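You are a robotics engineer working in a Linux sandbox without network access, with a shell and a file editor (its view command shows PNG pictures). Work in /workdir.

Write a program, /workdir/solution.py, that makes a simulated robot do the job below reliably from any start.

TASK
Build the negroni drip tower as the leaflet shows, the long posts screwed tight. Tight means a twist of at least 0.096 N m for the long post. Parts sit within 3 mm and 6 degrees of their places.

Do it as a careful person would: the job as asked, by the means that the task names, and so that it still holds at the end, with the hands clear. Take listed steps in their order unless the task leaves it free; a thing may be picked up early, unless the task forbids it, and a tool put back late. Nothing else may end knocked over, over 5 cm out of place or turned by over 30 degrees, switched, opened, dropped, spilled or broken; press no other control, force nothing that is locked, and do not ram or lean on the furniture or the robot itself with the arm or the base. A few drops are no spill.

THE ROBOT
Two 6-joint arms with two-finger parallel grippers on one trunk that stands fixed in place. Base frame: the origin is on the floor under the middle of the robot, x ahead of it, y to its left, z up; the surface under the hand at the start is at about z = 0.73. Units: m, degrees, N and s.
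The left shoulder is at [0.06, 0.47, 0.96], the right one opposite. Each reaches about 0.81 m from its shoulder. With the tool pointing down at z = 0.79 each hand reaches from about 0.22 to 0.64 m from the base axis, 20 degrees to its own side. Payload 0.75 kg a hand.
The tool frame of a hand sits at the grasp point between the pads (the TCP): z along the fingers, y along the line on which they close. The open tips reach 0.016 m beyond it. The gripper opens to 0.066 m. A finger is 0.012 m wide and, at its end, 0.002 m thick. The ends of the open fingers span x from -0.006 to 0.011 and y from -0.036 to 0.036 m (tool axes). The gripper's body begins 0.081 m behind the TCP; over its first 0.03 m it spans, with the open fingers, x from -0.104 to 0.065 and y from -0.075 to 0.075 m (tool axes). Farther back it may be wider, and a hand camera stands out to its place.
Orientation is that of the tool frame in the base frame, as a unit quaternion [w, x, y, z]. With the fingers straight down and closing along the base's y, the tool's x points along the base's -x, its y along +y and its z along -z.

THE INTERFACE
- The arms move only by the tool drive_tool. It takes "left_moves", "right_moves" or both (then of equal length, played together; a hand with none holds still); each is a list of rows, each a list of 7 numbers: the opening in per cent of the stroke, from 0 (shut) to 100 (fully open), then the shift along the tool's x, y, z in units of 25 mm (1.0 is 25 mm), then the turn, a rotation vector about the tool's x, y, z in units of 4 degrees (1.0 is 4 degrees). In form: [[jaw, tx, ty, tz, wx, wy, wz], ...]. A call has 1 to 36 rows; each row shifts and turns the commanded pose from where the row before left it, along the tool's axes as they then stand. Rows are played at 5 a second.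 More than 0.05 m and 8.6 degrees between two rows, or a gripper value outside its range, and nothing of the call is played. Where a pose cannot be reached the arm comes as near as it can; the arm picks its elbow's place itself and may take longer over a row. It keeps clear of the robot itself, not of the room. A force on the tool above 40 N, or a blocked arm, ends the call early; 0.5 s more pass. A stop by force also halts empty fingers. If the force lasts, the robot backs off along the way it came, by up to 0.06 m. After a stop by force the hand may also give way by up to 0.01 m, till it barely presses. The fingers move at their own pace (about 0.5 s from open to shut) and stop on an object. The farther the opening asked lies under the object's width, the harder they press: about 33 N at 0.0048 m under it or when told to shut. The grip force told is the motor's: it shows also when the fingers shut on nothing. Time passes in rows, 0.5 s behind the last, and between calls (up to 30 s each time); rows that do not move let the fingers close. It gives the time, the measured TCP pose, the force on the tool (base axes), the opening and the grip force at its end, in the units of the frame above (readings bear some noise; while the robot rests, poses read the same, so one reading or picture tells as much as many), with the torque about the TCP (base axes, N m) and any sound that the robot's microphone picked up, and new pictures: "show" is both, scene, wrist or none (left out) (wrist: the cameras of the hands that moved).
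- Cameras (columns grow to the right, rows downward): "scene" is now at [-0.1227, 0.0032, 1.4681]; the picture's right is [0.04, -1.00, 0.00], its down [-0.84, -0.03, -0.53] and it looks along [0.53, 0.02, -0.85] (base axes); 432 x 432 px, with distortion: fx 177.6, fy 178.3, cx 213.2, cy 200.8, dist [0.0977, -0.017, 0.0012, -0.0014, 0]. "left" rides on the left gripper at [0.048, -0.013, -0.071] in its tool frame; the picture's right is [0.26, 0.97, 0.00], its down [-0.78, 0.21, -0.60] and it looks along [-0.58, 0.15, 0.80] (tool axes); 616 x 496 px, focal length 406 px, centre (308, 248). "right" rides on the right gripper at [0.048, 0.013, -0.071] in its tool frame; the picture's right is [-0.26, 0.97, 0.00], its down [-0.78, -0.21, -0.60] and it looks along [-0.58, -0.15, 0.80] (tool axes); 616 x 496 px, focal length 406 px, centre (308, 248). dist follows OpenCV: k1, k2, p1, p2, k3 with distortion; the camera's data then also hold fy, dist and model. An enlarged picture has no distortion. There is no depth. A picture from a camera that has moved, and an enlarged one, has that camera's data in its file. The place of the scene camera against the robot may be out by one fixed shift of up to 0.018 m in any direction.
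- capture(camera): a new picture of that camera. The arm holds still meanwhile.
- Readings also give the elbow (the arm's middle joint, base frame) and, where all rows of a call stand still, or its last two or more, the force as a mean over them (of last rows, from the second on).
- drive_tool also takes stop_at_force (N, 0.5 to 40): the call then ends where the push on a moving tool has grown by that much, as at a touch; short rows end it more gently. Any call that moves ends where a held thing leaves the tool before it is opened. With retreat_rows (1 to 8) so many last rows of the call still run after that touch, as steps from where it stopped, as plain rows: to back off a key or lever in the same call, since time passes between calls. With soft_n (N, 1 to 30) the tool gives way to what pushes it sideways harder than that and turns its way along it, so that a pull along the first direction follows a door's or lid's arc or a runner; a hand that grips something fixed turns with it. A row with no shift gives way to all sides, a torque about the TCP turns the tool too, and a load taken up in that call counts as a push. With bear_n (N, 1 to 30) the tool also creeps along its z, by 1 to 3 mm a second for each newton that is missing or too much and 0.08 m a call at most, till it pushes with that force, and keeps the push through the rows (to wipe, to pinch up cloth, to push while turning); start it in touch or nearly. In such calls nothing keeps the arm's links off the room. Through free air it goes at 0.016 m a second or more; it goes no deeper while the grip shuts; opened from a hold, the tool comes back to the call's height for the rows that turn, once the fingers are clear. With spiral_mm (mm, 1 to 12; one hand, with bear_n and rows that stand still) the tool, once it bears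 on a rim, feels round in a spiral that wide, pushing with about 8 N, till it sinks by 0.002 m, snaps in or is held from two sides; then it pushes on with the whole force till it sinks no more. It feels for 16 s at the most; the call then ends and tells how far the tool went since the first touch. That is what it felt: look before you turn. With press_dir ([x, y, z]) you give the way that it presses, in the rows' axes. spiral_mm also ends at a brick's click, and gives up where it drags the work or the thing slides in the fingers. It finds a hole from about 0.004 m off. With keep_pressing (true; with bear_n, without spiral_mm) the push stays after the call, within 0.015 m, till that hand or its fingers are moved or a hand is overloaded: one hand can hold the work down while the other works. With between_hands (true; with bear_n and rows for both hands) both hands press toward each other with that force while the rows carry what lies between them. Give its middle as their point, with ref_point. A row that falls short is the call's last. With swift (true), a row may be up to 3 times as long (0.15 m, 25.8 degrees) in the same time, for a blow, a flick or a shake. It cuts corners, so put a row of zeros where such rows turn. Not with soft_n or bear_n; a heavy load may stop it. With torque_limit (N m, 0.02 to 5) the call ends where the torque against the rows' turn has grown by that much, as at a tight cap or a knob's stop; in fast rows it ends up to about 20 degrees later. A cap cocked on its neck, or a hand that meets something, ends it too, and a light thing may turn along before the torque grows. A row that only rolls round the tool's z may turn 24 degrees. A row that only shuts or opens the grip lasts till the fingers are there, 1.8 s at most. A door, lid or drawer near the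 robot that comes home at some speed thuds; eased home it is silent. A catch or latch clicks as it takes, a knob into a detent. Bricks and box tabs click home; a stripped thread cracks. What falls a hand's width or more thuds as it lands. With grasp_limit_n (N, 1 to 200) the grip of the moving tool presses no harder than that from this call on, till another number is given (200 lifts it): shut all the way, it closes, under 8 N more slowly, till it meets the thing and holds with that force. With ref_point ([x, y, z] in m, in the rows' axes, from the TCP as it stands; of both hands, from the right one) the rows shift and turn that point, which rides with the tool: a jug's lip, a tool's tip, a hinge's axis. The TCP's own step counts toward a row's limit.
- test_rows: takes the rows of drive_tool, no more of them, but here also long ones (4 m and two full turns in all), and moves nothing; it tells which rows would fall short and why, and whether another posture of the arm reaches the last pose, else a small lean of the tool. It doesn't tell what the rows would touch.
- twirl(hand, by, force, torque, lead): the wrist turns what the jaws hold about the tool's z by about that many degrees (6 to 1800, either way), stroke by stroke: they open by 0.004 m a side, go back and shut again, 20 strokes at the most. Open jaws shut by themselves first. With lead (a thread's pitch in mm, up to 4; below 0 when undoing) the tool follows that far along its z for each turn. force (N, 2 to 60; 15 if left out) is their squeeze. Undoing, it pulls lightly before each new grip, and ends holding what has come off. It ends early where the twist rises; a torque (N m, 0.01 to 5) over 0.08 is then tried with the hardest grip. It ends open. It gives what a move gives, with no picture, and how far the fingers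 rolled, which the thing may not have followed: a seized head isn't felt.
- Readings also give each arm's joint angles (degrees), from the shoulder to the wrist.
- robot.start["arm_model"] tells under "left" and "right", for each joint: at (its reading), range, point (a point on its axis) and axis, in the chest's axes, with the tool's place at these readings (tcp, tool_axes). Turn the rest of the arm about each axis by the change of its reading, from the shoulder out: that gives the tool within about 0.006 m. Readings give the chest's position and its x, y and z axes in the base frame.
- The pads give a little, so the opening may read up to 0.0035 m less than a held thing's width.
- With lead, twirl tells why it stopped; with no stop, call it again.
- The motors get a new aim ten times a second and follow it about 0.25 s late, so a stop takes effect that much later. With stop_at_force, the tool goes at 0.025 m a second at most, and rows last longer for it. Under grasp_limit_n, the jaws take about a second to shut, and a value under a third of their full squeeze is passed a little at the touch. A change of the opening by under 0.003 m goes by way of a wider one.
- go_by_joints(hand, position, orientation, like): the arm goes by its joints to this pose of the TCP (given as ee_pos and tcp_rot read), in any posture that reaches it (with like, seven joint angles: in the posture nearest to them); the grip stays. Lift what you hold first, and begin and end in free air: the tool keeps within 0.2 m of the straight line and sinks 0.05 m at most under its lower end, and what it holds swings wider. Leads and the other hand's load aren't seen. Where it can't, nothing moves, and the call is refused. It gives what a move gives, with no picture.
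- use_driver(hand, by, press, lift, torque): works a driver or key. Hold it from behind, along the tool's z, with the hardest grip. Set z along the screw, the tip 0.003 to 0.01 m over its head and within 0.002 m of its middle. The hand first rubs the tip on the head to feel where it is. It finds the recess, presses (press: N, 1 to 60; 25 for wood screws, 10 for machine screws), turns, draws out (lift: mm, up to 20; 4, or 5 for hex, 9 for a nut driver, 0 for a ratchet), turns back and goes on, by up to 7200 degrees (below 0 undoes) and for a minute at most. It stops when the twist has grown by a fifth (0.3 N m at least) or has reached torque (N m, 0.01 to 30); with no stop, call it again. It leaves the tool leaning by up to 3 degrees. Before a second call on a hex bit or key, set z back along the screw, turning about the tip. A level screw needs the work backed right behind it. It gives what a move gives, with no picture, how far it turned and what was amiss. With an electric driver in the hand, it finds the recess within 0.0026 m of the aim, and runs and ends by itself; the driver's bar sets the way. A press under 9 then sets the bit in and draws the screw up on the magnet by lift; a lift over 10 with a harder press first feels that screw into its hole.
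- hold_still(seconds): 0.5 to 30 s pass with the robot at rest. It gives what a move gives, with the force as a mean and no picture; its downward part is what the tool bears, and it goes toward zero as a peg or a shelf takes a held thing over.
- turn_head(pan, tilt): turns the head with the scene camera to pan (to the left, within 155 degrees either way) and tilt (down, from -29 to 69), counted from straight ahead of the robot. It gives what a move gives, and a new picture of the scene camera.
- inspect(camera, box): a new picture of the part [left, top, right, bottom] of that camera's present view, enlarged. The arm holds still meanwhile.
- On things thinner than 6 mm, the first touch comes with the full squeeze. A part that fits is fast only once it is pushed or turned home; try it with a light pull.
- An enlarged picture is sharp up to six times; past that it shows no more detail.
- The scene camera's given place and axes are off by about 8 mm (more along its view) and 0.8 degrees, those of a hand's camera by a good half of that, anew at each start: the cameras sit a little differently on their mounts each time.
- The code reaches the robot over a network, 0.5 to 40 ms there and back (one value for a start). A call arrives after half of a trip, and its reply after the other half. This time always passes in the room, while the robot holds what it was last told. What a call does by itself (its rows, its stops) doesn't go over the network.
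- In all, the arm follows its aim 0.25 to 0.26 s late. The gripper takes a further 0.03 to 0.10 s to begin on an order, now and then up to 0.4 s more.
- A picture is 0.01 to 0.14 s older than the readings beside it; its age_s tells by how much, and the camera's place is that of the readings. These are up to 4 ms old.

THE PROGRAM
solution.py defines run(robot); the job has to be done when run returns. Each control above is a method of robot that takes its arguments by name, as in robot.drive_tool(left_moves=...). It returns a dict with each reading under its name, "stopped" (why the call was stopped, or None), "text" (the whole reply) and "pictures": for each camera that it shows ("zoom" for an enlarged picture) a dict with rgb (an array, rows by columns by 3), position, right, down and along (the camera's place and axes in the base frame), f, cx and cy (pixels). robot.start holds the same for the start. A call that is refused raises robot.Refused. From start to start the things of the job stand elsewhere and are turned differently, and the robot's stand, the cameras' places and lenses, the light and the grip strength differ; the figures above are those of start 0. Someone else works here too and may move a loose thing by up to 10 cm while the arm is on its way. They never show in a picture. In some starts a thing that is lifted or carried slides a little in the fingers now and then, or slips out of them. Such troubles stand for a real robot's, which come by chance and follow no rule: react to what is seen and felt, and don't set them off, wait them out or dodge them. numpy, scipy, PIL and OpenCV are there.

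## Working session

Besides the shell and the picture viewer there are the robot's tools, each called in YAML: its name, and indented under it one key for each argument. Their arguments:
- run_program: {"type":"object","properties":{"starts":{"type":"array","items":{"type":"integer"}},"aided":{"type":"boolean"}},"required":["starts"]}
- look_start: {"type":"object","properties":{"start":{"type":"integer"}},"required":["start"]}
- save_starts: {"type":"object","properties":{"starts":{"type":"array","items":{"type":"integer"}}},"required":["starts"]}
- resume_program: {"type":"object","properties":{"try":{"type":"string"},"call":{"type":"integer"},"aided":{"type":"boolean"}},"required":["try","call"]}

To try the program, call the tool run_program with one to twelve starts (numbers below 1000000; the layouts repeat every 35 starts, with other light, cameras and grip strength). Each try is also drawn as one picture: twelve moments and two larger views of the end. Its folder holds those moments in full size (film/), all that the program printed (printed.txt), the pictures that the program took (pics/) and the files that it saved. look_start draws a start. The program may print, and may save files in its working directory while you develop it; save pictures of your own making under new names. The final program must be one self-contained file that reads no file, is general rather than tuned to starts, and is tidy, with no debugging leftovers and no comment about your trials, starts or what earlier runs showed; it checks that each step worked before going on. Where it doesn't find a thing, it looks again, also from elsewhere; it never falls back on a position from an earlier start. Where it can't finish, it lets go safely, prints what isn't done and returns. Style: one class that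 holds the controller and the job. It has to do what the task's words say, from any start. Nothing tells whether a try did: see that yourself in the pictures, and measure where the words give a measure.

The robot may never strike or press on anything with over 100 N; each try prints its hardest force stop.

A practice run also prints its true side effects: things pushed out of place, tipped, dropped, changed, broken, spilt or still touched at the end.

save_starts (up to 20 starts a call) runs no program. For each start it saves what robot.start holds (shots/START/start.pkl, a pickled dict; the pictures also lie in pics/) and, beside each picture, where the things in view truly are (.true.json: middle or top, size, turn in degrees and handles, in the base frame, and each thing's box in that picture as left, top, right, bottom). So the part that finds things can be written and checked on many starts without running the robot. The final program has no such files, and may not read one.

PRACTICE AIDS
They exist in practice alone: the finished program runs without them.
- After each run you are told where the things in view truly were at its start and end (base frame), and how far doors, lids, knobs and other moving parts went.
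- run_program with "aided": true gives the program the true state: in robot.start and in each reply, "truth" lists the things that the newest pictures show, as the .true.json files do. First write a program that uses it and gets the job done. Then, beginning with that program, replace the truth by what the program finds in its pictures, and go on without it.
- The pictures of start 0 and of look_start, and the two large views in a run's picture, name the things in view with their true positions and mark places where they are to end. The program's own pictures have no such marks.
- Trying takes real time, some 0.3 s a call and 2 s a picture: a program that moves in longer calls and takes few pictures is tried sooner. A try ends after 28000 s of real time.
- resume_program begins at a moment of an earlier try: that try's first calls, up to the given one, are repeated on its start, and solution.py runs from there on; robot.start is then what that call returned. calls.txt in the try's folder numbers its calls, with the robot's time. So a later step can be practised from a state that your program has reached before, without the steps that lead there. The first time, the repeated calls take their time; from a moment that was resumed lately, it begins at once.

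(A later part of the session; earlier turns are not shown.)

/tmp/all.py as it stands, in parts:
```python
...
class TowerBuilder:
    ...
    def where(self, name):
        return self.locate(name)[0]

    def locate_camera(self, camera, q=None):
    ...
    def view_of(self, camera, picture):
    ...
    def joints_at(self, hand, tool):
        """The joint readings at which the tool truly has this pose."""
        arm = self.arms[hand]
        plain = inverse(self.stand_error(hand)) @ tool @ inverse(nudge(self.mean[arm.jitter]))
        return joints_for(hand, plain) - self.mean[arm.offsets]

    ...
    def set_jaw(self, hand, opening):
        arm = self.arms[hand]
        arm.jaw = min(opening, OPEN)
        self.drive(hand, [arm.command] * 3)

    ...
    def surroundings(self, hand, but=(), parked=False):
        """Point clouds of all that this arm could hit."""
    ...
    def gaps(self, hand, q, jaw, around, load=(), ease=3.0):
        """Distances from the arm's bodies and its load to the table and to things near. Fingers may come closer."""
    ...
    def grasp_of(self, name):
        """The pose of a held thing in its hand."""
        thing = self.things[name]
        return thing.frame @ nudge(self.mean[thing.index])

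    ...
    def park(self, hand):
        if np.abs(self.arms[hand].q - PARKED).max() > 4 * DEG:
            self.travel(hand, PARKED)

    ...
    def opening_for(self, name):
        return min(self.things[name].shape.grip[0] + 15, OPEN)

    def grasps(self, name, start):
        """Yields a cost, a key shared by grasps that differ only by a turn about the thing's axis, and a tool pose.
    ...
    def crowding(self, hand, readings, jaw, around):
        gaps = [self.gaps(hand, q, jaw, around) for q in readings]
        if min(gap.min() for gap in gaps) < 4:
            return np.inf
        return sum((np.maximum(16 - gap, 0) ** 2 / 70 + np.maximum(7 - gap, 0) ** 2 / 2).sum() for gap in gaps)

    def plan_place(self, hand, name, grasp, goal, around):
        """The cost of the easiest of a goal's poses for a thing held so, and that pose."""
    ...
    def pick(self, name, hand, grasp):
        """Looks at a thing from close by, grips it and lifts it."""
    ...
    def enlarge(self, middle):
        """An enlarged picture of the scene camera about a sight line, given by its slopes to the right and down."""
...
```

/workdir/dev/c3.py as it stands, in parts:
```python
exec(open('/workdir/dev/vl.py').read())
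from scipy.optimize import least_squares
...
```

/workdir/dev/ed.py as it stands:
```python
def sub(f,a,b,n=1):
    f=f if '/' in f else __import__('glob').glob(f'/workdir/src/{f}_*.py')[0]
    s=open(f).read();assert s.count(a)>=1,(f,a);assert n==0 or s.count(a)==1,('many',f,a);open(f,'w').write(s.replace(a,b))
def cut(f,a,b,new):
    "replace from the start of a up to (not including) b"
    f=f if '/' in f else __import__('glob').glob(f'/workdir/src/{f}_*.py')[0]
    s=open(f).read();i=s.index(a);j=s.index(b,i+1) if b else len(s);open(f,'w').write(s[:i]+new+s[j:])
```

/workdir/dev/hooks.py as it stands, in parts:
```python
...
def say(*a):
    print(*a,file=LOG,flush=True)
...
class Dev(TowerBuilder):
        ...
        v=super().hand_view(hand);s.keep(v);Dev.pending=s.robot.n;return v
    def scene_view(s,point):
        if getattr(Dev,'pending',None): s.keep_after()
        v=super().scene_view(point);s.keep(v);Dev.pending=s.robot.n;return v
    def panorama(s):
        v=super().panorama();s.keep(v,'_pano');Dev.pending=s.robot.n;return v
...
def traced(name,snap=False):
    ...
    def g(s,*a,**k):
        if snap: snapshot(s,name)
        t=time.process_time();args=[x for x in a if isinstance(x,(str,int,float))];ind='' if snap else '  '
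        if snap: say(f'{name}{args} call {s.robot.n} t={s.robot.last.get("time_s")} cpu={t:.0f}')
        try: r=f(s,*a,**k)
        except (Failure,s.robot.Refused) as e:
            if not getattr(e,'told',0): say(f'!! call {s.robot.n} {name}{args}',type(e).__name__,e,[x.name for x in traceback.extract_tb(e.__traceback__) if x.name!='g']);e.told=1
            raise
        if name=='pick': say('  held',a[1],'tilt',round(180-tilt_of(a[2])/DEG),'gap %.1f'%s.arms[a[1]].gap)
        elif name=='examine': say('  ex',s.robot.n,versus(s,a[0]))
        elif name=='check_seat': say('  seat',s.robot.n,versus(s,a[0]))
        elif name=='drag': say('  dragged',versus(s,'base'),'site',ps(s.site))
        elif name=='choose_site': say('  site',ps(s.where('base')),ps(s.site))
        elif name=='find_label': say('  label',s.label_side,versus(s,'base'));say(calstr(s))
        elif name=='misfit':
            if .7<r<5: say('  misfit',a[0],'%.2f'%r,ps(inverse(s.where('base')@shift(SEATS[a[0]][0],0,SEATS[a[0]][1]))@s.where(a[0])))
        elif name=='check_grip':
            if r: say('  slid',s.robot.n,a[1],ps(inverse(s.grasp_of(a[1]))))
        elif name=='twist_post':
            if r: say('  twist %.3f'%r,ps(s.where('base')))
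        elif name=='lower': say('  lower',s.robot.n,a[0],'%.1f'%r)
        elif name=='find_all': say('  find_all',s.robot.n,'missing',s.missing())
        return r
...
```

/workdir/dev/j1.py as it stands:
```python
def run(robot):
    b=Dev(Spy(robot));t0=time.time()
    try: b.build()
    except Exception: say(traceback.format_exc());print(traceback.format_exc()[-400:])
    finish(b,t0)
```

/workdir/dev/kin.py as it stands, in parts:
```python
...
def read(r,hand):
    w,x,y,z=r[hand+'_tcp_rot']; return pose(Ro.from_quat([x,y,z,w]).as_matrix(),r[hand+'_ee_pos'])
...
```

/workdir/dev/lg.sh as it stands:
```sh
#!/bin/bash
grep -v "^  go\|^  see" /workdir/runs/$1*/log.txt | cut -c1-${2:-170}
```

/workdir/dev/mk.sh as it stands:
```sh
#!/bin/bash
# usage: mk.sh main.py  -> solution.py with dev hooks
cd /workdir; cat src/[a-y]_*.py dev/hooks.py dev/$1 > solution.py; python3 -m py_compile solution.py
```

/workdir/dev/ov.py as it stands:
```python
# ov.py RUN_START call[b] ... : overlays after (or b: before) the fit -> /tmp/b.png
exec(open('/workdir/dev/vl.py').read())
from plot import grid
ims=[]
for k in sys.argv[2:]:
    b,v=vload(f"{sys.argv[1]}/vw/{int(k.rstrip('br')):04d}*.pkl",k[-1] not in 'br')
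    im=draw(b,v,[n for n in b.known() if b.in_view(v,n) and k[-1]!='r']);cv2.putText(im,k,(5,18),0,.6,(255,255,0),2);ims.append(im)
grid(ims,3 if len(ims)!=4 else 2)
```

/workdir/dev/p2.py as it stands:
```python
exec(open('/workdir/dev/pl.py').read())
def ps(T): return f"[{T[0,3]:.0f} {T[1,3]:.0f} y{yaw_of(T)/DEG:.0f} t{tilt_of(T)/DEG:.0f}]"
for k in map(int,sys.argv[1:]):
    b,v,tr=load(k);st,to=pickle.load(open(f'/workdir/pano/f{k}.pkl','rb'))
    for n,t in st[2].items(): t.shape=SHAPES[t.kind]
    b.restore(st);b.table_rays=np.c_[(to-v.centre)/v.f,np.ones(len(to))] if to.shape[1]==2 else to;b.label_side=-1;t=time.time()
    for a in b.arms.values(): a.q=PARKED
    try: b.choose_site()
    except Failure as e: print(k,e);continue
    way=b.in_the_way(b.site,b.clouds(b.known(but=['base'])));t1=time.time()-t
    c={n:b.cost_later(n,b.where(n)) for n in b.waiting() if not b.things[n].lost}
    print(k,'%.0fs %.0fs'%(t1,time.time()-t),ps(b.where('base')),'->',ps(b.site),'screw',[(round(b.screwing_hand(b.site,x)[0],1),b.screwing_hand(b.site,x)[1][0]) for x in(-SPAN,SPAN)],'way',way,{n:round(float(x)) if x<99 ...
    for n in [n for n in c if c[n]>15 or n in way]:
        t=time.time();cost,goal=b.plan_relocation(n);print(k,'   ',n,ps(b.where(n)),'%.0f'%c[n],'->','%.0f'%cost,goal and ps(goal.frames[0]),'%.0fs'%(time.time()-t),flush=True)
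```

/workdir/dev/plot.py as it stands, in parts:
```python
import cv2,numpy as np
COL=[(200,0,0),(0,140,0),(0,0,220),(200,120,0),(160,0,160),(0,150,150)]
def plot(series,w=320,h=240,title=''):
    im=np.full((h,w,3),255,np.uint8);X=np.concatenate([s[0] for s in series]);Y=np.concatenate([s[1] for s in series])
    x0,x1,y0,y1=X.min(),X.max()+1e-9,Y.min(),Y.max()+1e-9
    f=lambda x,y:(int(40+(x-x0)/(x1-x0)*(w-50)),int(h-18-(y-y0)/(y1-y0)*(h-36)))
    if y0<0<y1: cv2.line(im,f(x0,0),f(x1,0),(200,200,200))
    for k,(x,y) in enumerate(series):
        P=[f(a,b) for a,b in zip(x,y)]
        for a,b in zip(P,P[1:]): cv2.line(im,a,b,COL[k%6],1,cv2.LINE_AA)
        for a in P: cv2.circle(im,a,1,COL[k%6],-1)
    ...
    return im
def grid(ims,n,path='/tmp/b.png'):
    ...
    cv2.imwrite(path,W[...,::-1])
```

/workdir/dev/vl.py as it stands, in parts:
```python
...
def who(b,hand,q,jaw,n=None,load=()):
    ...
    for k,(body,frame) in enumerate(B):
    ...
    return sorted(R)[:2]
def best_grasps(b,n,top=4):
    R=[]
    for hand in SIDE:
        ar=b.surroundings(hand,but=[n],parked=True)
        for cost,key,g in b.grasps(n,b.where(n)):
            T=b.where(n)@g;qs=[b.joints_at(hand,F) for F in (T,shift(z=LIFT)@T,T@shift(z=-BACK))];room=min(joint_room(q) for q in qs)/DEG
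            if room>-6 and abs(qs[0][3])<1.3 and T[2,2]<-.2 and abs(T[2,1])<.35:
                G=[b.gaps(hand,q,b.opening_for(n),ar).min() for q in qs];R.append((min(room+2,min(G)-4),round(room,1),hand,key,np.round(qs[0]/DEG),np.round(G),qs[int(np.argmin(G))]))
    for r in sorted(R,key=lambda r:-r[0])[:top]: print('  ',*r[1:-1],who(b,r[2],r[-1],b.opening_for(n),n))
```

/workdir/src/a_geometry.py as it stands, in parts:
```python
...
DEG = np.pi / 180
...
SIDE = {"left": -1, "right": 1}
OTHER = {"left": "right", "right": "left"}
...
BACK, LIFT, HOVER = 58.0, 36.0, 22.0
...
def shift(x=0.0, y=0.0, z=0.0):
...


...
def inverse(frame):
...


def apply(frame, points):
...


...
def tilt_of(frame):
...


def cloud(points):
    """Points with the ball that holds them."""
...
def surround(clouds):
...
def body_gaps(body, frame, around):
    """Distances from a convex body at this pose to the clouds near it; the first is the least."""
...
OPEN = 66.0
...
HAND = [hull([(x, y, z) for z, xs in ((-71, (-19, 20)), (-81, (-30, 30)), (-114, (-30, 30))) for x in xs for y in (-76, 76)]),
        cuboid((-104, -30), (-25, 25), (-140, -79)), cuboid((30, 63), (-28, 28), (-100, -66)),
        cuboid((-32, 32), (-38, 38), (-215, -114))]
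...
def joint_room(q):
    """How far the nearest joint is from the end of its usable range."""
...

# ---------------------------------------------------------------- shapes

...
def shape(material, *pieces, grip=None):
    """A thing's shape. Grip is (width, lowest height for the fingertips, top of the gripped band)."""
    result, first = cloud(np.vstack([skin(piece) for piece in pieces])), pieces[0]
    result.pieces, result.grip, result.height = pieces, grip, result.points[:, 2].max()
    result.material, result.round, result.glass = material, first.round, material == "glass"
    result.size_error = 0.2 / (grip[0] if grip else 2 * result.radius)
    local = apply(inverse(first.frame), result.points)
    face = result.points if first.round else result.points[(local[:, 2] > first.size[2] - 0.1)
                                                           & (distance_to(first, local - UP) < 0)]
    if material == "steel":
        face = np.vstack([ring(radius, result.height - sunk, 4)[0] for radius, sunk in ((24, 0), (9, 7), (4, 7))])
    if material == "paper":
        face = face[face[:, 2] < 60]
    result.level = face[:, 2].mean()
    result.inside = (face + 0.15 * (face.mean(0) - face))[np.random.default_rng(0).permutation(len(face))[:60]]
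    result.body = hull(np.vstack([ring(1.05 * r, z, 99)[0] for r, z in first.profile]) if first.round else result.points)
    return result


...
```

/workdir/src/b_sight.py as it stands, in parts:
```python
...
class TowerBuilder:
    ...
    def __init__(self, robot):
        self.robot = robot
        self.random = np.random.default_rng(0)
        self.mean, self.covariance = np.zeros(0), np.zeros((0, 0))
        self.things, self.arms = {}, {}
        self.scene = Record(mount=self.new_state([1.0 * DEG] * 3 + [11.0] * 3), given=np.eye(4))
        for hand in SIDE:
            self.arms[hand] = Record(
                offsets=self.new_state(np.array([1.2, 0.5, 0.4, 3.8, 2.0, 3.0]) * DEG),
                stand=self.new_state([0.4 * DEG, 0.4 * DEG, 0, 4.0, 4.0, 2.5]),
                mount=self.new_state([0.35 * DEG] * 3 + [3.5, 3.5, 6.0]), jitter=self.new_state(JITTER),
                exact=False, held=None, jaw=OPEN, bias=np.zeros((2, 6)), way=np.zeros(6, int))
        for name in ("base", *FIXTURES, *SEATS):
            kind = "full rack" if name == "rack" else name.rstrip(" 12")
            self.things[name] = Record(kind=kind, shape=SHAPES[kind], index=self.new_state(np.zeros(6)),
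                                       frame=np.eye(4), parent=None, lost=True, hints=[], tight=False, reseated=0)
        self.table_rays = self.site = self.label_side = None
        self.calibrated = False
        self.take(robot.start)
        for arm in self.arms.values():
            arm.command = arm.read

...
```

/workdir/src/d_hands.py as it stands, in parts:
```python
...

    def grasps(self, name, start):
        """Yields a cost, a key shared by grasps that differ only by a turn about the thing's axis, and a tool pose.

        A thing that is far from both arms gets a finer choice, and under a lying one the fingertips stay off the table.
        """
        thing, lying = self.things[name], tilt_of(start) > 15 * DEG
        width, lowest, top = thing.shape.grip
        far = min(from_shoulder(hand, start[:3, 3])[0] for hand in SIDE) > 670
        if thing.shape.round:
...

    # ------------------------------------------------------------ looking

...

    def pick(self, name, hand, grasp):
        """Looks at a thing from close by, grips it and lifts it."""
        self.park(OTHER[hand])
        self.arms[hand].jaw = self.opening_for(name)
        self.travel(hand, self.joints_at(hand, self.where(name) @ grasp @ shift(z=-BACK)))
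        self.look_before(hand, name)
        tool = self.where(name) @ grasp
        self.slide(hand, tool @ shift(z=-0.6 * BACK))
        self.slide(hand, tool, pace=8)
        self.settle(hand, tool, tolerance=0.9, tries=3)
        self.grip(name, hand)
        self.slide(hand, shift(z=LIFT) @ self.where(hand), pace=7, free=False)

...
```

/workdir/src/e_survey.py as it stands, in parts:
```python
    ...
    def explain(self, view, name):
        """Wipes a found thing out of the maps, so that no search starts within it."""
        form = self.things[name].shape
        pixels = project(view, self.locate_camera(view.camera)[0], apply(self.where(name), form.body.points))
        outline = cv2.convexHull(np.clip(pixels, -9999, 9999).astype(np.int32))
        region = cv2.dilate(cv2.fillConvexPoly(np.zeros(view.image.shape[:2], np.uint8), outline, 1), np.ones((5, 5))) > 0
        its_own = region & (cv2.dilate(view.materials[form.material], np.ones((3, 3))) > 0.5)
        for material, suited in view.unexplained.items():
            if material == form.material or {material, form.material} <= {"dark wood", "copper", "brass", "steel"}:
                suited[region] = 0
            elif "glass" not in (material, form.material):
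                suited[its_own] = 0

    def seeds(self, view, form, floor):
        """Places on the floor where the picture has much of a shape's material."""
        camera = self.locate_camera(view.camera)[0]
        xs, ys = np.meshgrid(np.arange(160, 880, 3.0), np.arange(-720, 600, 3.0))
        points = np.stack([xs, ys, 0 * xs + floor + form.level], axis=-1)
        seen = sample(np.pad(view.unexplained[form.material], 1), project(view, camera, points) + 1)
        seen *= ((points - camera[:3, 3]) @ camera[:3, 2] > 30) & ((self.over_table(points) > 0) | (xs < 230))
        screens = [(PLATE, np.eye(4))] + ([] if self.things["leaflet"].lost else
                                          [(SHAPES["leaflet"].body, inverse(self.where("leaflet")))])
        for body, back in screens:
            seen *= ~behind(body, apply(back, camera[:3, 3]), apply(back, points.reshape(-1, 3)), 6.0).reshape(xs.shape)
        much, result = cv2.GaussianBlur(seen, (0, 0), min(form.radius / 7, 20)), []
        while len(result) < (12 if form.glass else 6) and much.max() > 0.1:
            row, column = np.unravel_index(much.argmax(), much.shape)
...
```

```bash
cd /workdir && grep -n "grip\b\|grip\[\|opening_for\|plan_place\|\.grasp\b\|self.pick" src/*.py | cut -c1-190
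```

```text
src/a_geometry.py:320:def shape(material, *pieces, grip=None):
src/a_geometry.py:323:    result.pieces, result.grip, result.height = pieces, grip, result.points[:, 2].max()
src/a_geometry.py:325:    result.size_error = 0.2 / (grip[0] if grip else 2 * result.radius)
src/a_geometry.py:369:                        grip=(54, -3, 10)),
src/a_geometry.py:371:                        grip=(54, -3, 10)),
src/a_geometry.py:374:        [(10.3, 12), (10.3, 124), (3, 150)]), grip=(20.6, 88, 124)),
src/a_geometry.py:377:        [(10.3, 0), (10.3, 17), (10.3, 76), (3, 98)]), grip=(20.6, 24, 60)),
src/a_geometry.py:379:        [(0, 13), (5, 13), (5, 0), (9, 0), (9, 19.5), (6.7, 24), (3, 26), (0, 26)], [(9, 0)]), grip=(18, 4, 19.5)),
src/a_geometry.py:382:        [(15.5, 31.5), (12.5, 32), (5, 18)]), grip=(31, 18, 31.5)),
src/a_geometry.py:385:        [(23.7, 36.5), (17.5, 37)]), grip=(47.4, 29.5, 36.5)),
src/a_geometry.py:387:        [(0, 0), (15.5, 0), (15.5, 6), (23.5, 6), (23.5, 14), (22.5, 15), (0, 15)], [(23.5, 14)]), grip=(47, 8, 14)),
src/a_geometry.py:392:        frame=shift(14.5, 0, 24) @ turn(1, np.pi / 2)), grip=(29.4, 30, 42)),
src/a_geometry.py:395:        [(27.7, 11), (7, 12), (7, 24.5)]), grip=(14, 14.5, 24.5)),
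src/a_geometry.py:398:        [(27.2, 17.6), (27.2, 27.6), (27.2, 37.6)], [(10.5, 66, True)]), grip=(54, 16, 40)),
src/a_geometry.py:401:        [(24.2, 34.5), (24.2, 46.5)], [(22.5, 57, True), (23.5, 23, False), (17, 23, True)]), grip=(48, 33, 57)),
src/a_geometry.py:404:        [(27.2, 34.5), (27.2, 43.5), (27.2, 52.5)], [(25.5, 61, True), (26.5, 25, False)]), grip=(54, 34, 61)),
src/d_hands.py:4:    def opening_for(self, name):
src/d_hands.py:5:        return min(self.things[name].shape.grip[0] + 15, OPEN)
src/d_hands.py:13:        width, lowest, top = thing.shape.grip
src/d_hands.py:58:    def plan_place(self, hand, name, grasp, goal, around):
src/d_hands.py:65:            cost += self.crowding(hand, readings, self.opening_for(name), around)
src/d_hands.py:72:        thing, jaw = self.things[name], self.opening_for(name)
src/d_hands.py:85:                placings[hand, key] = self.plan_place(hand, name, grasp, goal, around[hand])[0]
src/d_hands.py:122:    def check_grip(self, view, name):
src/d_hands.py:201:        self.arms[hand].jaw = self.opening_for(name)
src/d_hands.py:208:        self.grip(name, hand)
src/d_hands.py:211:    def grip(self, name, hand):
src/d_hands.py:215:        if not -5 < arm.gap - thing.shape.grip[0] < 2.5:
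src/d_hands.py:216:            self.set_jaw(hand, self.opening_for(name))
src/d_hands.py:237:        self.set_jaw(hand, self.opening_for(name))
src/d_hands.py:247:        self.check_grip(self.hand_view(hand), name)
src/d_hands.py:248:        cost, frame = self.plan_place(hand, name, inverse(self.grasp_of(name)), goal, self.surroundings(hand))
src/d_hands.py:268:            slid = self.check_grip(view, name)
src/d_hands.py:286:            self.check_grip(self.hand_view(hand), name)
src/g_job.py:37:        self.pick(name, plan.hand, plan.grasp)
src/g_job.py:161:                self.pick(name, plan.hand, plan.grasp)
src/g_job.py:254:                if self.plan_place(hand, name, grasp, goal, around)[0] < 30:
src/g_job.py:262:            if arm.held and arm.gap < self.things[arm.held].shape.grip[0] - 6:
```

```bash
cd /workdir && cat > /tmp/e.py <<'E'
exec(open('/workdir/dev/ed.py').read())
import re
s=open('/workdir/src/a_geometry.py').read()
s=re.sub(r'grip=(\([-\d., ]+\))',r'grips=[\1]',s);open('/workdir/src/a_geometry.py','w').write(s)
sub('a','grips=[(54, 16, 40)]','grips=[(54, 16, 40), (24, 57, 66)]')
sub('a','*pieces, grip=None):','*pieces, grips=()):')
sub('a','Grip is (width,','A grip is (width,')
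sub('a','result.grip, result.height = pieces, grip,','result.grips, result.height = pieces, grips,')
sub('a','(grip[0] if grip else','(grips[0][0] if grips else')
sub('a','''# ---------------------------------------------------------------- shapes''','''def opening_for(width):
    return min(width + 15, OPEN)


# ---------------------------------------------------------------- shapes''')
cut('d','    def opening_for(','    def grasps(','')
sub('d','def grasps(self, name, start):','def grasps(self, name, start, width, lowest, top):')
sub('d','        width, lowest, top = thing.shape.grip\n','')
sub('d','def plan_place(self, hand, name, grasp, goal, around):','def plan_place(self, hand, width, grasp, goal, around):')
sub('d','readings, self.opening_for(name), around)','readings, opening_for(width), around)')
cut('d','        thing, jaw = self.things[name], self.opening_for(name)','    # ------------------------------------------------------------ looking','''        form = self.things[name].shape
        own = surround([cloud(form.points)])
        options, best, placings = [], None, {}
        for grip in form.grips:
            for hand, (cost, key, grasp) in itertools.product(SIDE, self.grasps(name, start, *grip)):
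                tool = start @ grasp
                if abs(tool[2, 1]) < 0.35 and tool[2, 2] < -0.2:
                    strain, readings = self.strain(hand, tool, LIFT)
                    options.append((cost + strain + 10 * abs(tool[2, 1]), hand, grip[0], key, grasp, readings))
        around = {hand: self.surroundings(hand, but=[name], parked=True) for hand in SIDE}
        for cost, hand, width, key, grasp, readings in sorted(options, key=lambda option: option[0]):
            if cost >= (best.cost if best else np.inf):
                break
            if (hand, width, key) not in placings or len(goal.frames) <= 2:
                free = min(body_gaps(body, grasp, own)[0] for body in HAND) >= 4
                placings[hand, width, key] = self.plan_place(hand, width, grasp, goal, around[hand])[0] if free else np.inf
            cost += placings[hand, width, key]
            if cost < (best.cost if best else np.inf):
                cost += self.crowding(hand, readings, opening_for(width), around[hand])
                if cost < (best.cost if best else np.inf):
                    best = Record(cost=cost, hand=hand, grasp=grasp, width=width)
        return best

''')
sub('d','''    def pick(self, name, hand, grasp):
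        """Looks at a thing from close by, grips it and lifts it."""
        self.park(OTHER[hand])
        self.arms[hand].jaw = self.opening_for(name)
''','''    def pick(self, name, plan):
        """Looks at a thing from close by, grips it and lifts it."""
        hand, grasp, arm = plan.hand, plan.grasp, self.arms[plan.hand]
        self.park(OTHER[hand])
        arm.width, arm.jaw = plan.width, opening_for(plan.width)
''')
sub('d','arm.gap - thing.shape.grip[0] <','arm.gap - arm.width <')
sub('d','self.set_jaw(hand, self.opening_for(name))','self.set_jaw(hand, opening_for(arm.width))',0)
sub('d','''        cost, frame = self.plan_place(hand, name, inverse(self.grasp_of(name)), goal, self.surroundings(hand))
''','''        frame = self.plan_place(hand, self.arms[hand].width, inverse(self.grasp_of(name)), goal, self.surroundings(hand))[1]
''')
sub('g','self.pick(name, plan.hand, plan.grasp)','self.pick(name, plan)',0)
sub('g','self.plan_place(hand, name, grasp,','self.plan_place(hand, self.arms[hand].width, grasp,')
sub('g','self.things[arm.held].shape.grip[0] - 6','arm.width - 6')
sub('b','held=None, jaw=OPEN,','held=None, width=0.0, jaw=OPEN,')
cut('e','    def scene_view(','    def panorama(','')
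sub('/workdir/dev/hooks.py','v=super().scene_view(point);','x,y,z=apply(inverse(s.locate_camera("scene")[0]),point);v=s.view_of("scene",s.enlarge((x/z,y/z)));')
sub('/workdir/dev/hooks.py',"say('  held',a[1],'tilt',round(180-tilt_of(a[2])/DEG),'gap %.1f'%s.arms[a[1]].gap)","say('  held',a[1].hand,'tilt',round(180-tilt_of(a[1].grasp)/DEG),'gap %.1f cost %.0f'%(s.arms[a[1].hand].gap,a[1].cost))")
cut('/workdir/dev/vl.py','def best_grasps',None,'''def best_grasps(b,n,top=4):
    R=[]
    for hand,grip in itertools.product(SIDE,b.things[n].shape.grips):
        ar=b.surroundings(hand,but=[n],parked=True);jaw=opening_for(grip[0])
        for cost,key,g in b.grasps(n,b.where(n),*grip):
            T=b.where(n)@g;qs=[b.joints_at(hand,F) for F in (T,shift(z=LIFT)@T,T@shift(z=-BACK))];room=min(joint_room(q) for q in qs)/DEG
            if room>-6 and abs(qs[0][3])<1.3 and T[2,2]<-.2 and abs(T[2,1])<.35:
                G=[b.gaps(hand,q,jaw,ar).min() for q in qs];R.append((min(room+2,min(G)-4),round(room,1),hand,key,np.round(qs[0]/DEG),np.round(G),jaw,qs[int(np.argmin(G))]))
    for r in sorted(R,key=lambda r:-r[0])[:top]: print('  ',*r[1:-1],who(b,r[2],r[-1],r[-2],n))
''')
E
python3 /tmp/e.py; python3 dev/lint.py; sed -i 's/(round(b.screwing_hand(b.site,x)\[0\],1),b.screwing_hand(b.site,x)\[1\]\[0\])/b.screwing_hand(b.site,x)[1][0]/' dev/p2.py; export OMP_NUM_THREADS=1; (timeout 570 python3 dev/p2.py 0 1 2 5 > /tmp/o1 2>&1 &  timeout 570 python3 dev/p2.py 6 8 11 15 > /tmp/o2 2>&1; wait); cat /tmp/o1 /tmp/o2 | grep flask| cut -c1-260
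```

```text
undefined set()
no attr set() unused methods set()
unused top set() lines 2083 long 2
5 18s 27s [475 49 y91 t0] -> [302 10 y91 t0] screw ['r', 'l'] way ['flask', 'finial 1', 'finial 2'] {'finial 1': 10, 'finial 2': 'X'}
5     flask [340 -42 y0 t0] 4 -> 2 [480 560 y0 t0] 1s
11 4s 10s [534 66 y56 t0] -> [358 38 y56 t0] screw ['r', 'l'] way ['flask', 'funnel', 'spreader'] {'funnel': 'X', 'spreader': 'X', 'finial 2': 9}
11     flask [325 93 y0 t0] 2 -> 1 [480 560 y0 t0] 1s
```

```bash
cd /workdir && dev/mk.sh j1.py; df -h /workdir | tail -1
```

```text
/dev/vda        252G  5.4G   76G   7% /
```

run_program:
  starts: [0,1,2,4,5,6]
  aided: true

```text
start 0: the program ran to its end; ended at 1495 s after 732 calls; force stops 0; side effects: none; picture: runs/030_start0/film.png
truly, at the start (base frame, m): tower base middle [0.473, 0.101, 0.743], turned -85.0 degrees; short post middle [0.631, 0.309, 0.801], turned -54.0 degrees; short post middle [0.666, 0.26, 0.801], turned -54.0 degrees; finial middle [0.61, -0.011, 0.743], turned -127.0 degrees; dark shelf middle [0.347, 0.346, 0.749], turned -74.0 degrees; pale shelf middle [0.443, 0.374, 0.749], turned -74.0 degrees; flask middle [0.365, -0.161, 0.763], turned -113.0 degrees; copper funnel middle [0.337, 0.087, 0.746], turned 45.0 degrees; infusion chamber middle [0.458, -0.154, 0.758], turned -106.0 degrees; peel basket middle [0.343, -0.08, 0.748], turned 8.0 degrees; drip spreader middle [0.593, 0.09, 0.738], turned -141.0 degrees; drip valve middle [0.317, -0.379, 0.751], turned 86.0 degrees; reservoir middle [0.61, 0.1, 0.775], turned -167.0 degrees; reservoir lid middle [0.469, -0.413, 0.743], turned 72.0 degrees; long post middle [0.562, 0.406, 0.815], turned 126.0 degrees; long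 post middle [0.597, 0.358, 0.815], turned 126.0 degrees
truly, at the end (base frame, m): tower base middle [0.308, 0.066, 0.743], turned -82.0 degrees; short post middle [0.317, 0.001, 0.927], turned -112.0 degrees; finial middle [0.299, 0.132, 0.977], turned -16.0 degrees; short post middle [0.299, 0.132, 0.927], turned -69.0 degrees; finial middle [0.317, 0.002, 0.977], turned -89.0 degrees; dark shelf middle [0.308, 0.066, 0.873], turned -82.0 degrees; pale shelf middle [0.308, 0.067, 0.959], turned -82.0 degrees; flask middle [0.308, 0.066, 0.783], turned 104.0 degrees; copper funnel middle [0.309, 0.066, 0.816], turned 68.0 degrees; infusion chamber middle [0.308, 0.066, 0.886], turned -83.0 degrees; peel basket middle [0.308, 0.066, 0.905], turned -96.0 degrees; drip spreader middle [0.309, 0.066, 0.925], turned -164.0 degrees; drip valve middle [0.303, 0.066, 0.967], turned -83.0 degrees; reservoir middle [0.308, 0.067, 1.004], turned -98.0 degrees; reservoir lid middle [0.308, 0.066, 1.04], turned 18.0 degrees; long post middle [0.317, 0.001, 0.819], turned 81.0 degrees
The tower is built.

start 1: the program ran to its end; ended at 979 s after 445 calls; force stops 0; side effects: none; picture: runs/030_start1/film.png
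truly, at the start (base frame, m): tower base middle [0.469, 0.07, 0.743], turned -89.0 degrees; short post middle [0.641, 0.263, 0.801], turned -84.0 degrees; short post middle [0.648, 0.203, 0.801], turned -84.0 degrees; finial middle [0.474, -0.091, 0.743], turned -33.0 degrees; dark shelf middle [0.348, 0.29, 0.749], turned -50.0 degrees; pale shelf middle [0.425, 0.353, 0.749], turned -50.0 degrees; flask middle [0.38, -0.108, 0.763], turned 161.0 degrees; copper funnel middle [0.425, -0.424, 0.746], turned -11.0 degrees; infusion chamber middle [0.609, 0.104, 0.758], turned 32.0 degrees; peel basket middle [0.327, -0.021, 0.748], turned -109.0 degrees; drip spreader middle [0.304, -0.176, 0.737], turned -89.0 degrees; drip valve middle [0.293, -0.093, 0.751], turned 163.0 degrees; reservoir middle [0.627, -0.163, 0.757], turned 102.0 degrees; reservoir lid middle [0.337, -0.286, 0.743], turned 135.0 degrees; long post middle [0.628, 0.382, 0.815], turned 96.0 degrees; long post middle [0.635, 0.323, 0.815], turned 96.0 degrees
truly, at the end (base frame, m): tower base middle [0.309, 0.049, 0.743], turned -88.0 degrees; short post middle [0.641, 0.263, 0.801], turned -84.0 degrees; short post middle [0.648, 0.203, 0.801], turned -84.0 degrees; finial middle [0.474, -0.091, 0.743], turned -33.0 degrees; dark shelf middle [0.348, 0.29, 0.749], turned -50.0 degrees; pale shelf middle [0.425, 0.353, 0.749], turned -50.0 degrees; flask middle [0.417, -0.159, 0.763], turned 164.0 degrees; copper funnel middle [0.425, -0.424, 0.746], turned -11.0 degrees; infusion chamber middle [0.609, 0.104, 0.758], turned 32.0 degrees; peel basket middle [0.491, 0.571, 0.748], turned -63.0 degrees; drip spreader middle [0.304, -0.176, 0.737], turned -89.0 degrees; drip valve middle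 [0.509, -0.462, 0.751], turned -44.0 degrees; reservoir middle [0.441, -0.509, 0.755], turned -151.0 degrees; reservoir lid middle [0.337, -0.286, 0.743], turned 135.0 degrees; long post middle [0.312, -0.017, 0.819], turned 39.0 degrees; long post middle [0.307, 0.115, 0.819], turned 62.0 degrees
Not done: flask, funnel, dark shelf, chamber, basket, spreader, short post 1, short post 2, pale shelf, finial 1, finial 2, valve, reservoir, lid (the flask is not where it was)

start 2: the program ran to its end; ended at 1676 s after 703 calls; force stops 0; side effects: none; picture: runs/030_start2/film.png
truly, at the start (base frame, m): tower base middle [0.46, -0.105, 0.743], turned -82.0 degrees; short post middle [0.561, 0.181, 0.801], turned -80.0 degrees; finial middle [0.337, -0.203, 0.743], turned -166.0 degrees; short post middle [0.571, 0.122, 0.801], turned -80.0 degrees; finial middle [0.63, 0.042, 0.743], turned -73.0 degrees; dark shelf middle [0.349, 0.181, 0.749], turned -97.0 degrees; pale shelf middle [0.449, 0.169, 0.749], turned -97.0 degrees; flask middle [0.602, -0.173, 0.763], turned -132.0 degrees; copper funnel middle [0.337, -0.248, 0.746], turned -176.0 degrees; infusion chamber middle [0.438, -0.278, 0.758], turned -9.0 degrees; peel basket middle [0.332, 0.019, 0.748], turned 139.0 degrees; drip spreader middle [0.444, -0.388, 0.737], turned 156.0 degrees; drip valve middle [0.536, -0.58, 0.751], turned 5.0 degrees; reservoir middle [0.442, -0.368, 0.775], turned 46.0 degrees; reservoir lid middle [0.334, -0.342, 0.743], turned 120.0 degrees; long post middle [0.541, 0.299, 0.815], turned 100.0 degrees
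truly, at the end (base frame, m): tower base middle [0.315, -0.028, 0.743], turned -80.0 degrees; short post middle [0.561, 0.181, 0.801], turned -80.0 degrees; finial middle [0.337, -0.203, 0.743], turned -166.0 degrees; short post middle [0.571, 0.122, 0.801], turned -80.0 degrees; finial middle [0.63, 0.042, 0.743], turned -73.0 degrees; dark shelf middle [0.315, -0.028, 0.873], turned -80.0 degrees; pale shelf middle [0.449, 0.169, 0.749], turned -97.0 degrees; flask middle [0.316, -0.028, 0.783], turned -138.0 degrees; copper funnel middle [0.316, -0.027, 0.816], turned -167.0 degrees; infusion chamber middle [0.315, -0.027, 0.886], turned -1.0 degrees; peel basket middle [0.315, -0.028, 0.905], turned 159.0 degrees; drip spreader middle [0.303, -0.061, 0.9], turned 175.0 degrees; drip valve middle [0.536, -0.58, 0.751], turned 5.0 degrees; reservoir middle [0.422, -0.263, 0.76], turned 61.0 degrees; reservoir lid middle [0.334, -0.342, 0.743], turned 120.0 degrees; long post middle [0.326, -0.093, 0.819], turned 34.0 degrees
Not done: spreader, short post 1, short post 2, pale shelf, finial 1, finial 2, valve, reservoir, lid (not found: spreader)

start 4: the program ran to its end; ended at 797 s after 383 calls; force stops 0; side effects: none; picture: runs/030_start4/film.png
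truly, at the start (base frame, m): tower base middle [0.42, -0.1, 0.743], turned -90.0 degrees; short post middle [0.487, 0.148, 0.801], turned -87.0 degrees; short post middle [0.491, 0.088, 0.801], turned -87.0 degrees; finial middle [0.386, -0.285, 0.743], turned -138.0 degrees; dark shelf middle [0.293, 0.171, 0.749], turned -99.0 degrees; pale shelf middle [0.392, 0.155, 0.749], turned -99.0 degrees; flask middle [0.404, -0.394, 0.763], turned -101.0 degrees; copper funnel middle [0.513, -0.007, 0.746], turned 84.0 degrees; infusion chamber middle [0.281, -0.041, 0.758], turned 121.0 degrees; peel basket middle [0.283, -0.244, 0.748], turned -4.0 degrees; drip spreader middle [0.552, -0.589, 0.737], turned -75.0 degrees; drip valve middle [0.331, -0.428, 0.751], turned 87.0 degrees; reservoir middle [0.525, -0.186, 0.76], turned -95.0 degrees; reservoir lid middle [0.356, -0.617, 0.743], turned 85.0 degrees; long post middle [0.481, 0.267, 0.815], turned 93.0 degrees; long post middle [0.484, 0.208, 0.815], turned 93.0 degrees
truly, at the end (base frame, m): tower base middle [0.286, -0.051, 0.743], turned -96.0 degrees; short post middle [0.487, 0.148, 0.801], turned -87.0 degrees; finial middle [0.572, -0.087, 0.743], turned 91.0 degrees; short post middle [0.491, 0.088, 0.801], turned -87.0 degrees; finial middle [0.386, -0.285, 0.743], turned -138.0 degrees; dark shelf middle [0.293, 0.171, 0.749], turned -99.0 degrees; pale shelf middle [0.392, 0.155, 0.749], turned -99.0 degrees; flask middle [0.404, -0.394, 0.763], turned -101.0 degrees; copper funnel middle [0.513, -0.007, 0.746], turned 84.0 degrees; infusion chamber middle [0.483, 0.373, 0.758], turned 165.0 degrees; peel basket middle [0.283, -0.244, 0.748], turned -4.0 degrees; drip spreader middle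 [0.552, -0.589, 0.737], turned -75.0 degrees; drip valve middle [0.331, -0.428, 0.751], turned 87.0 degrees; reservoir middle [0.525, -0.186, 0.76], turned -95.0 degrees; reservoir lid middle [0.356, -0.617, 0.743], turned 85.0 degrees; long post middle [0.279, -0.117, 0.819], turned 48.0 degrees
Not done: flask, funnel, dark shelf, chamber, basket, spreader, short post 1, short post 2, pale shelf, finial 1, finial 2, valve, reservoir, lid (the flask is not where it was)

start 5: the program ran to its end; ended at 1607 s after 848 calls; force stops 0; side effects: none; picture: runs/030_start5/film.png
truly, at the start (base frame, m): tower base middle [0.475, 0.049, 0.743], turned -89.0 degrees; short post middle [0.668, 0.222, 0.801], turned -85.0 degrees; short post middle [0.673, 0.162, 0.801], turned -85.0 degrees; dark shelf middle [0.407, 0.344, 0.749], turned -84.0 degrees; pale shelf middle [0.506, 0.355, 0.749], turned -84.0 degrees; flask middle [0.339, -0.041, 0.763], turned -59.0 degrees; copper funnel middle [0.527, -0.089, 0.746], turned 136.0 degrees; infusion chamber middle [0.295, -0.344, 0.758], turned 83.0 degrees; peel basket middle [0.298, -0.133, 0.748], turned -106.0 degrees; drip spreader middle [0.6, -0.405, 0.737], turned 174.0 degrees; drip valve middle [0.423, -0.255, 0.751], turned 74.0 degrees; reservoir middle [0.415, -0.137, 0.76], turned 88.0 degrees; reservoir lid middle [0.444, -0.419, 0.743], turned 163.0 degrees; long post middle [0.658, 0.341, 0.815], turned 95.0 degrees; long post middle [0.663, 0.281, 0.815], turned 95.0 degrees; shelf rest middle [0.457, 0.35, 0.737], turned -84.0 degrees
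truly, at the end (base frame, m): tower base middle [0.309, 0.026, 0.743], turned -86.0 degrees; short post middle [0.314, -0.04, 0.927], turned -145.0 degrees; finial middle [0.304, 0.091, 0.977], turned 18.0 degrees; short post middle [0.304, 0.091, 0.927], turned -84.0 degrees; finial middle [0.314, -0.04, 0.977], turned -98.0 degrees; dark shelf middle [0.309, 0.026, 0.873], turned -86.0 degrees; pale shelf middle [0.31, 0.026, 0.959], turned -86.0 degrees; flask middle [0.309, 0.026, 0.783], turned -58.0 degrees; copper funnel middle [0.309, 0.026, 0.816], turned 50.0 degrees; infusion chamber middle [0.309, 0.026, 0.886], turned -122.0 degrees; peel basket middle [0.31, 0.027, 0.905], turned -81.0 degrees; drip spreader middle [0.31, 0.027, 0.925], turned -124.0 degrees; drip valve middle [0.305, 0.026, 0.967], turned -84.0 degrees; reservoir middle [0.31, 0.026, 1.004], turned 123.0 degrees; reservoir lid middle [0.31, 0.025, 1.04], turned -73.0 degrees; long post middle [0.314, -0.04, 0.819], turned 63.0 degrees
The tower is built.

start 6: the program ran to its end; ended at 1673 s after 870 calls; force stops 0; side effects: none; picture: runs/030_start6/film.png
truly, at the start (base frame, m): tower base middle [0.532, 0.113, 0.743], turned -89.0 degrees; short post middle [0.685, 0.244, 0.801], turned -86.0 degrees; finial middle [0.334, 0.084, 0.743], turned -161.0 degrees; short post middle [0.689, 0.184, 0.801], turned -86.0 degrees; finial middle [0.376, 0.092, 0.743], turned -63.0 degrees; dark shelf middle [0.417, 0.368, 0.749], turned -58.0 degrees; pale shelf middle [0.502, 0.421, 0.749], turned -58.0 degrees; flask middle [0.639, 0.111, 0.763], turned 88.0 degrees; copper funnel middle [0.482, -0.198, 0.746], turned 155.0 degrees; infusion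 chamber middle [0.453, -0.102, 0.758], turned 130.0 degrees; peel basket middle [0.403, -0.365, 0.748], turned -24.0 degrees; drip spreader middle [0.397, -0.183, 0.737], turned -56.0 degrees; drip valve middle [0.538, -0.4, 0.751], turned -16.0 degrees; reservoir middle [0.639, 0.006, 0.76], turned -3.0 degrees; reservoir lid middle [0.368, -0.001, 0.743], turned 138.0 degrees; long post middle [0.676, 0.363, 0.815], turned 94.0 degrees
truly, at the end (base frame, m): tower base middle [0.378, 0.003, 0.743], turned -108.0 degrees; short post middle [0.358, -0.06, 0.927], turned -77.0 degrees; finial middle [0.398, 0.066, 0.977], turned -179.0 degrees; short post middle [0.398, 0.066, 0.927], turned -136.0 degrees; finial middle [0.358, -0.06, 0.977], turned 25.0 degrees; dark shelf middle [0.379, 0.003, 0.873], turned 72.0 degrees; pale shelf middle [0.378, 0.002, 0.959], turned -107.0 degrees; flask middle [0.378, 0.004, 0.783], turned 100.0 degrees; copper funnel middle [0.379, 0.004, 0.816], turned 155.0 degrees; infusion chamber middle [0.379, 0.003, 0.886], turned 83.0 degrees; peel basket middle [0.379, 0.003, 0.905], turned -42.0 degrees; drip spreader middle [0.379, 0.004, 0.925], turned -74.0 degrees; drip valve middle [0.373, 0.003, 0.967], turned -108.0 degrees; reservoir middle [0.378, 0.002, 1.004], turned -36.0 degrees; reservoir lid middle [0.378, 0.001, 1.04], turned 57.0 degrees; long post middle [0.358, -0.06, 0.819], turned 4.0 degrees
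The tower is built.
```

```bash
cd /workdir; for k in 0 5 6; do echo "== $k"; grep -h "^!!\|^END\|^OFF\|misfit\|CALL" runs/030_start$k/log.txt | cut -c1-220; grep -h "  lower" runs/030_start$k/log.txt | awk '$NF>1.8' | tr '\n' ';'; echo; done; echo; dev/lg.sh 030_start1 | sed -n '/site/,$p' | grep -v "off \[\|^scene\|find_all\|^scan"
```

```text
== 0
END calls 730 pics 183 cpu 110 wall 1440 undone []
OFF ['valve[-1 -5  0] t0 y89']
  lower 353 flask 5.0;  lower 366 flask 3.6;
== 5
  CALL 270 drive_tool | stopped in row 2 (right hand): the held thing left the tool; the commanded pose is now the measured one | right joints allow a turn about the tool's z of: [150.0, -200.0] | stopped in row 2 (right
!! call 270 twist_post['right'] Failure the right arm was stopped: stopped in row 2 (right hand): the held thing left the tool; the commanded pose is now the measured one ['twist_post', 'roll', 'roll', 'drive', 'drive']
!! call 603 pick['spreader'] Failure the spreader is not where it was ['pick', 'grip', 'miss']
END calls 846 pics 210 cpu 145 wall 1479 undone []
OFF ['valve[ 0 -4  0] t0 y-88']
  lower 169 long post 1 7.1;
== 6
  CALL 368 drive_tool | stopped in row 2 (left hand): the held thing left the tool; the commanded pose is now the measured one | left joints allow a turn about the tool's z of: [170.0, -170.0] | stopped in row 2 (left ha
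!! call 368 twist_post['left'] Failure the left arm was stopped: stopped in row 2 (left hand): the held thing left the tool; the commanded pose is now the measured one ['twist_post', 'roll', 'roll', 'drive', 'drive']
  CALL 413 drive_tool | stopped in row 2 (left hand): the held thing left the tool; the commanded pose is now the measured one | left joints allow a turn about the tool's z of: [190.0, -160.0] | stopped in row 2 (left ha
!! call 413 twist_post['left'] Failure the left arm was stopped: stopped in row 2 (left hand): the held thing left the tool; the commanded pose is now the measured one ['twist_post', 'roll', 'roll', 'drive', 'drive']
END calls 868 pics 214 cpu 141 wall 1596 undone []
OFF ['valve[ 2 -5  0] t0 y-90', 'lid[2 1 0] t0 y0']
  lower 650 short post 1 14.0;  lower 794 valve 14.4;

  site [453.4 59.7 729.8 y91 t0.3] [288.0 38.0 729.8 y91 t0.3]
relocate['basket'] call 85 t=298.7 cpu=64
  held left tilt 10 gap 45.1 cost 0
  lower 104 basket -1.6
relocate['finial 2'] call 107 t=356.5 cpu=66
  held left tilt 0 gap 16.8 cost 5
  lower 121 finial 2 -1.1
drag[] call 124 t=395.7 cpu=71
  dragged base [296  42 743] err[-16  -9   0] t0/0 dyaw0.2 site [288.0 38.0 729.8 y91 t0.3]
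relocate['valve'] call 139 t=432.7 cpu=75
  held right tilt 0 gap 27.6 cost 2
  lower 155 valve -1.2
  ex 160 valve [ 495 -469  751] err[-14  -7   0] t0/0 dyaw89.2
relocate['reservoir'] call 160 t=490.6 cpu=80
  held right tilt 120 gap 52.1 cost 23
  lower 173 reservoir -0.7
  ex 179 reservoir [ 422 -519  755] err[-19 -10   0] t54/54
install['long post 1'] call 179 t=546.2 cpu=87
  held left tilt 10 gap 19.7 cost 0
  slid 198 long post 1 [0.5 0.3 103.9 y-135 t170.9]
  lower 198 long post 1 1.0
  seat 201 long post 1 [299 -26 825] err[-16 -10   1] t0/0
screw_in['long post 1'] call 201 t=593.8 cpu=89
  twist 0.170 [294.3 38.0 729.8 y91 t0.3]
install['long post 2'] call 279 t=697.9 cpu=90
  held left tilt 10 gap 19.7 cost 0
  slid 298 long post 2 [0.0 -0.2 105.6 y-120 t170.8]
  lower 298 long post 2 1.2
  seat 301 long post 2 [294 105 825] err[-15  -9   1] t0/0
screw_in['long post 2'] call 301 t=750.4 cpu=92
  twist 0.178 [293.6 39.5 729.8 y92 t0.3]
install['flask'] call 369 t=833.7 cpu=93
!! call 381 pick['flask'] Failure the flask is not where it was ['pick', 'grip', 'miss']
withdraw[] call 381 t=862.3 cpu=94
work[] call 386 t=874.4 cpu=94
  ex 399 flask [ 401 -169  763] err[-16 -10   0] t0/0
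install['flask'] call 399 t=889.0 cpu=104
!! call 401 pick['flask'] Failure the flask is not where it was ['pick', 'look_before', 'miss']
withdraw[] call 401 t=898.8 cpu=105
work[] call 405 t=909.4 cpu=105
  ex 418 flask [ 401 -169  763] err[-16 -10   0] t0/0
install['flask'] call 418 t=924.1 cpu=115
!! call 420 pick['flask'] Failure the flask is not where it was ['pick', 'look_before', 'miss']
withdraw[] call 420 t=933.2 cpu=116
work[] call 424 t=944.0 cpu=116
  ex 437 flask [ 401 -169  763] err[-16 -10   0] t0/0
install['flask'] call 437 t=958.9 cpu=127
!! call 439 pick['flask'] Failure the flask is not where it was ['pick', 'look_before', 'miss']
withdraw[] call 439 t=968.1 cpu=127
END calls 443 pics 127 cpu 127 wall 824 undone ['flask', 'funnel', 'dark shelf', 'chamber', 'basket', 'spreader', 'short post 1', 'short post 2', 'pale shelf', 'finial 1'
OFF ['finial[-365  212 -234] t0 y0(old)', 'short post[-136  339 -126] t0 y0', 'short post[ -76  344 -126] t0 y0', 'finial[  80  160 -234] t0 y0', 'dark shelf[-239   47 -1
```

```bash
cd /workdir && grep "see 3[7-9][0-9]\|see 40[01]" runs/030_start1/log.txt | grep flask | cut -c1-120;  dev/lg.sh 030_start4 | sed -n "/install\['flask/,\$p" | grep -v "off \[\|^scene\|find_all\|^scan\|^OFF\|^w" | head -8; ls runs/030_start1/vw | grep "^03[67]"; ls runs/030_start4/vw | grep "^03[0-3]"
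```

```text
  see 374 right flask:0.55/1.0
  see 397 scene flask:0.42/0.6
  see 399 right flask:0.44/0.4
  see 401 right flask:0.31/0.0
install['flask'] call 316 t=681.5 cpu=77
!! call 320 pick['flask'] Failure the flask is not where it was ['pick', 'look_before', 'miss']
  ex 337 flask [ 411 -389  763] err[7 5 0] t0/0
install['flask'] call 337 t=720.0 cpu=88
!! call 339 pick['flask'] Failure the flask is not where it was ['pick', 'look_before', 'miss']
  ex 356 flask [ 411 -390  763] err[7 4 0] t0/0
install['flask'] call 356 t=750.6 cpu=100
!! call 358 pick['flask'] Failure the flask is not where it was ['pick', 'look_before', 'miss']
0368.pkl
0374.pkl
0315.pkl
0320.pkl
0335_pano.pkl
0337.pkl
0339.pkl
```

```bash
cd /workdir && export OMP_NUM_THREADS=1; python3 dev/ov.py 030_start1 374r 374 401r && cp /tmp/b.png /tmp/b1.png && python3 dev/ov.py 030_start4 320r 320b 337 && python3 -c "
import cv2,numpy as np
cv2.imwrite('/tmp/b.png',np.vstack([cv2.imread('/tmp/b1.png'),cv2.imread('/tmp/b.png')]))"; grep -n "go 37[0-9]\|go 38[01]" runs/030_start1/log.txt | cut -c1-150
```

```text
429:  go 371 l 43 q [ -5 -21 114   0  87   0] err [-1.75 -3.22 -4.88] 0.49 F [7.1 0.5 1.6] gap 37.7
430:  go 373 r 37 q [50 33 81 -3 66  2] err [-0.4   0.35 -3.73] 0.42 F [-6.  -7.2  1.6] gap 38.6
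433:  go 375 r 2 q [50 35 83 -3 63  3] err [1.8  2.51 2.01] 0.74 F [1.3 0.7 3.5] gap 38.6
434:  go 376 r 5 q [50 38 84 -3 58  3] err [1.3  2.26 1.47] 0.66 F [1.6 1.5 2.8] gap 38.6
435:  go 377 r 1 q [50 38 84 -3 58  3] err [-0.81 -0.75 -2.13] 0.51 F [-3.9 -4.5  0.6] gap 38.6
436:  go 378 r 1 q [50 38 84 -3 58  3] err [ 1.09 -0.25 -2.03] 0.18 F [ 6.3  8.  -3.7] gap 38.6
437:  go 379 r 1 q [50 38 84 -3 58  3] err [ 0.69 -0.55 -1.83] 0.14 F [ 4.3  4.7 -4.2] gap 38.6
```

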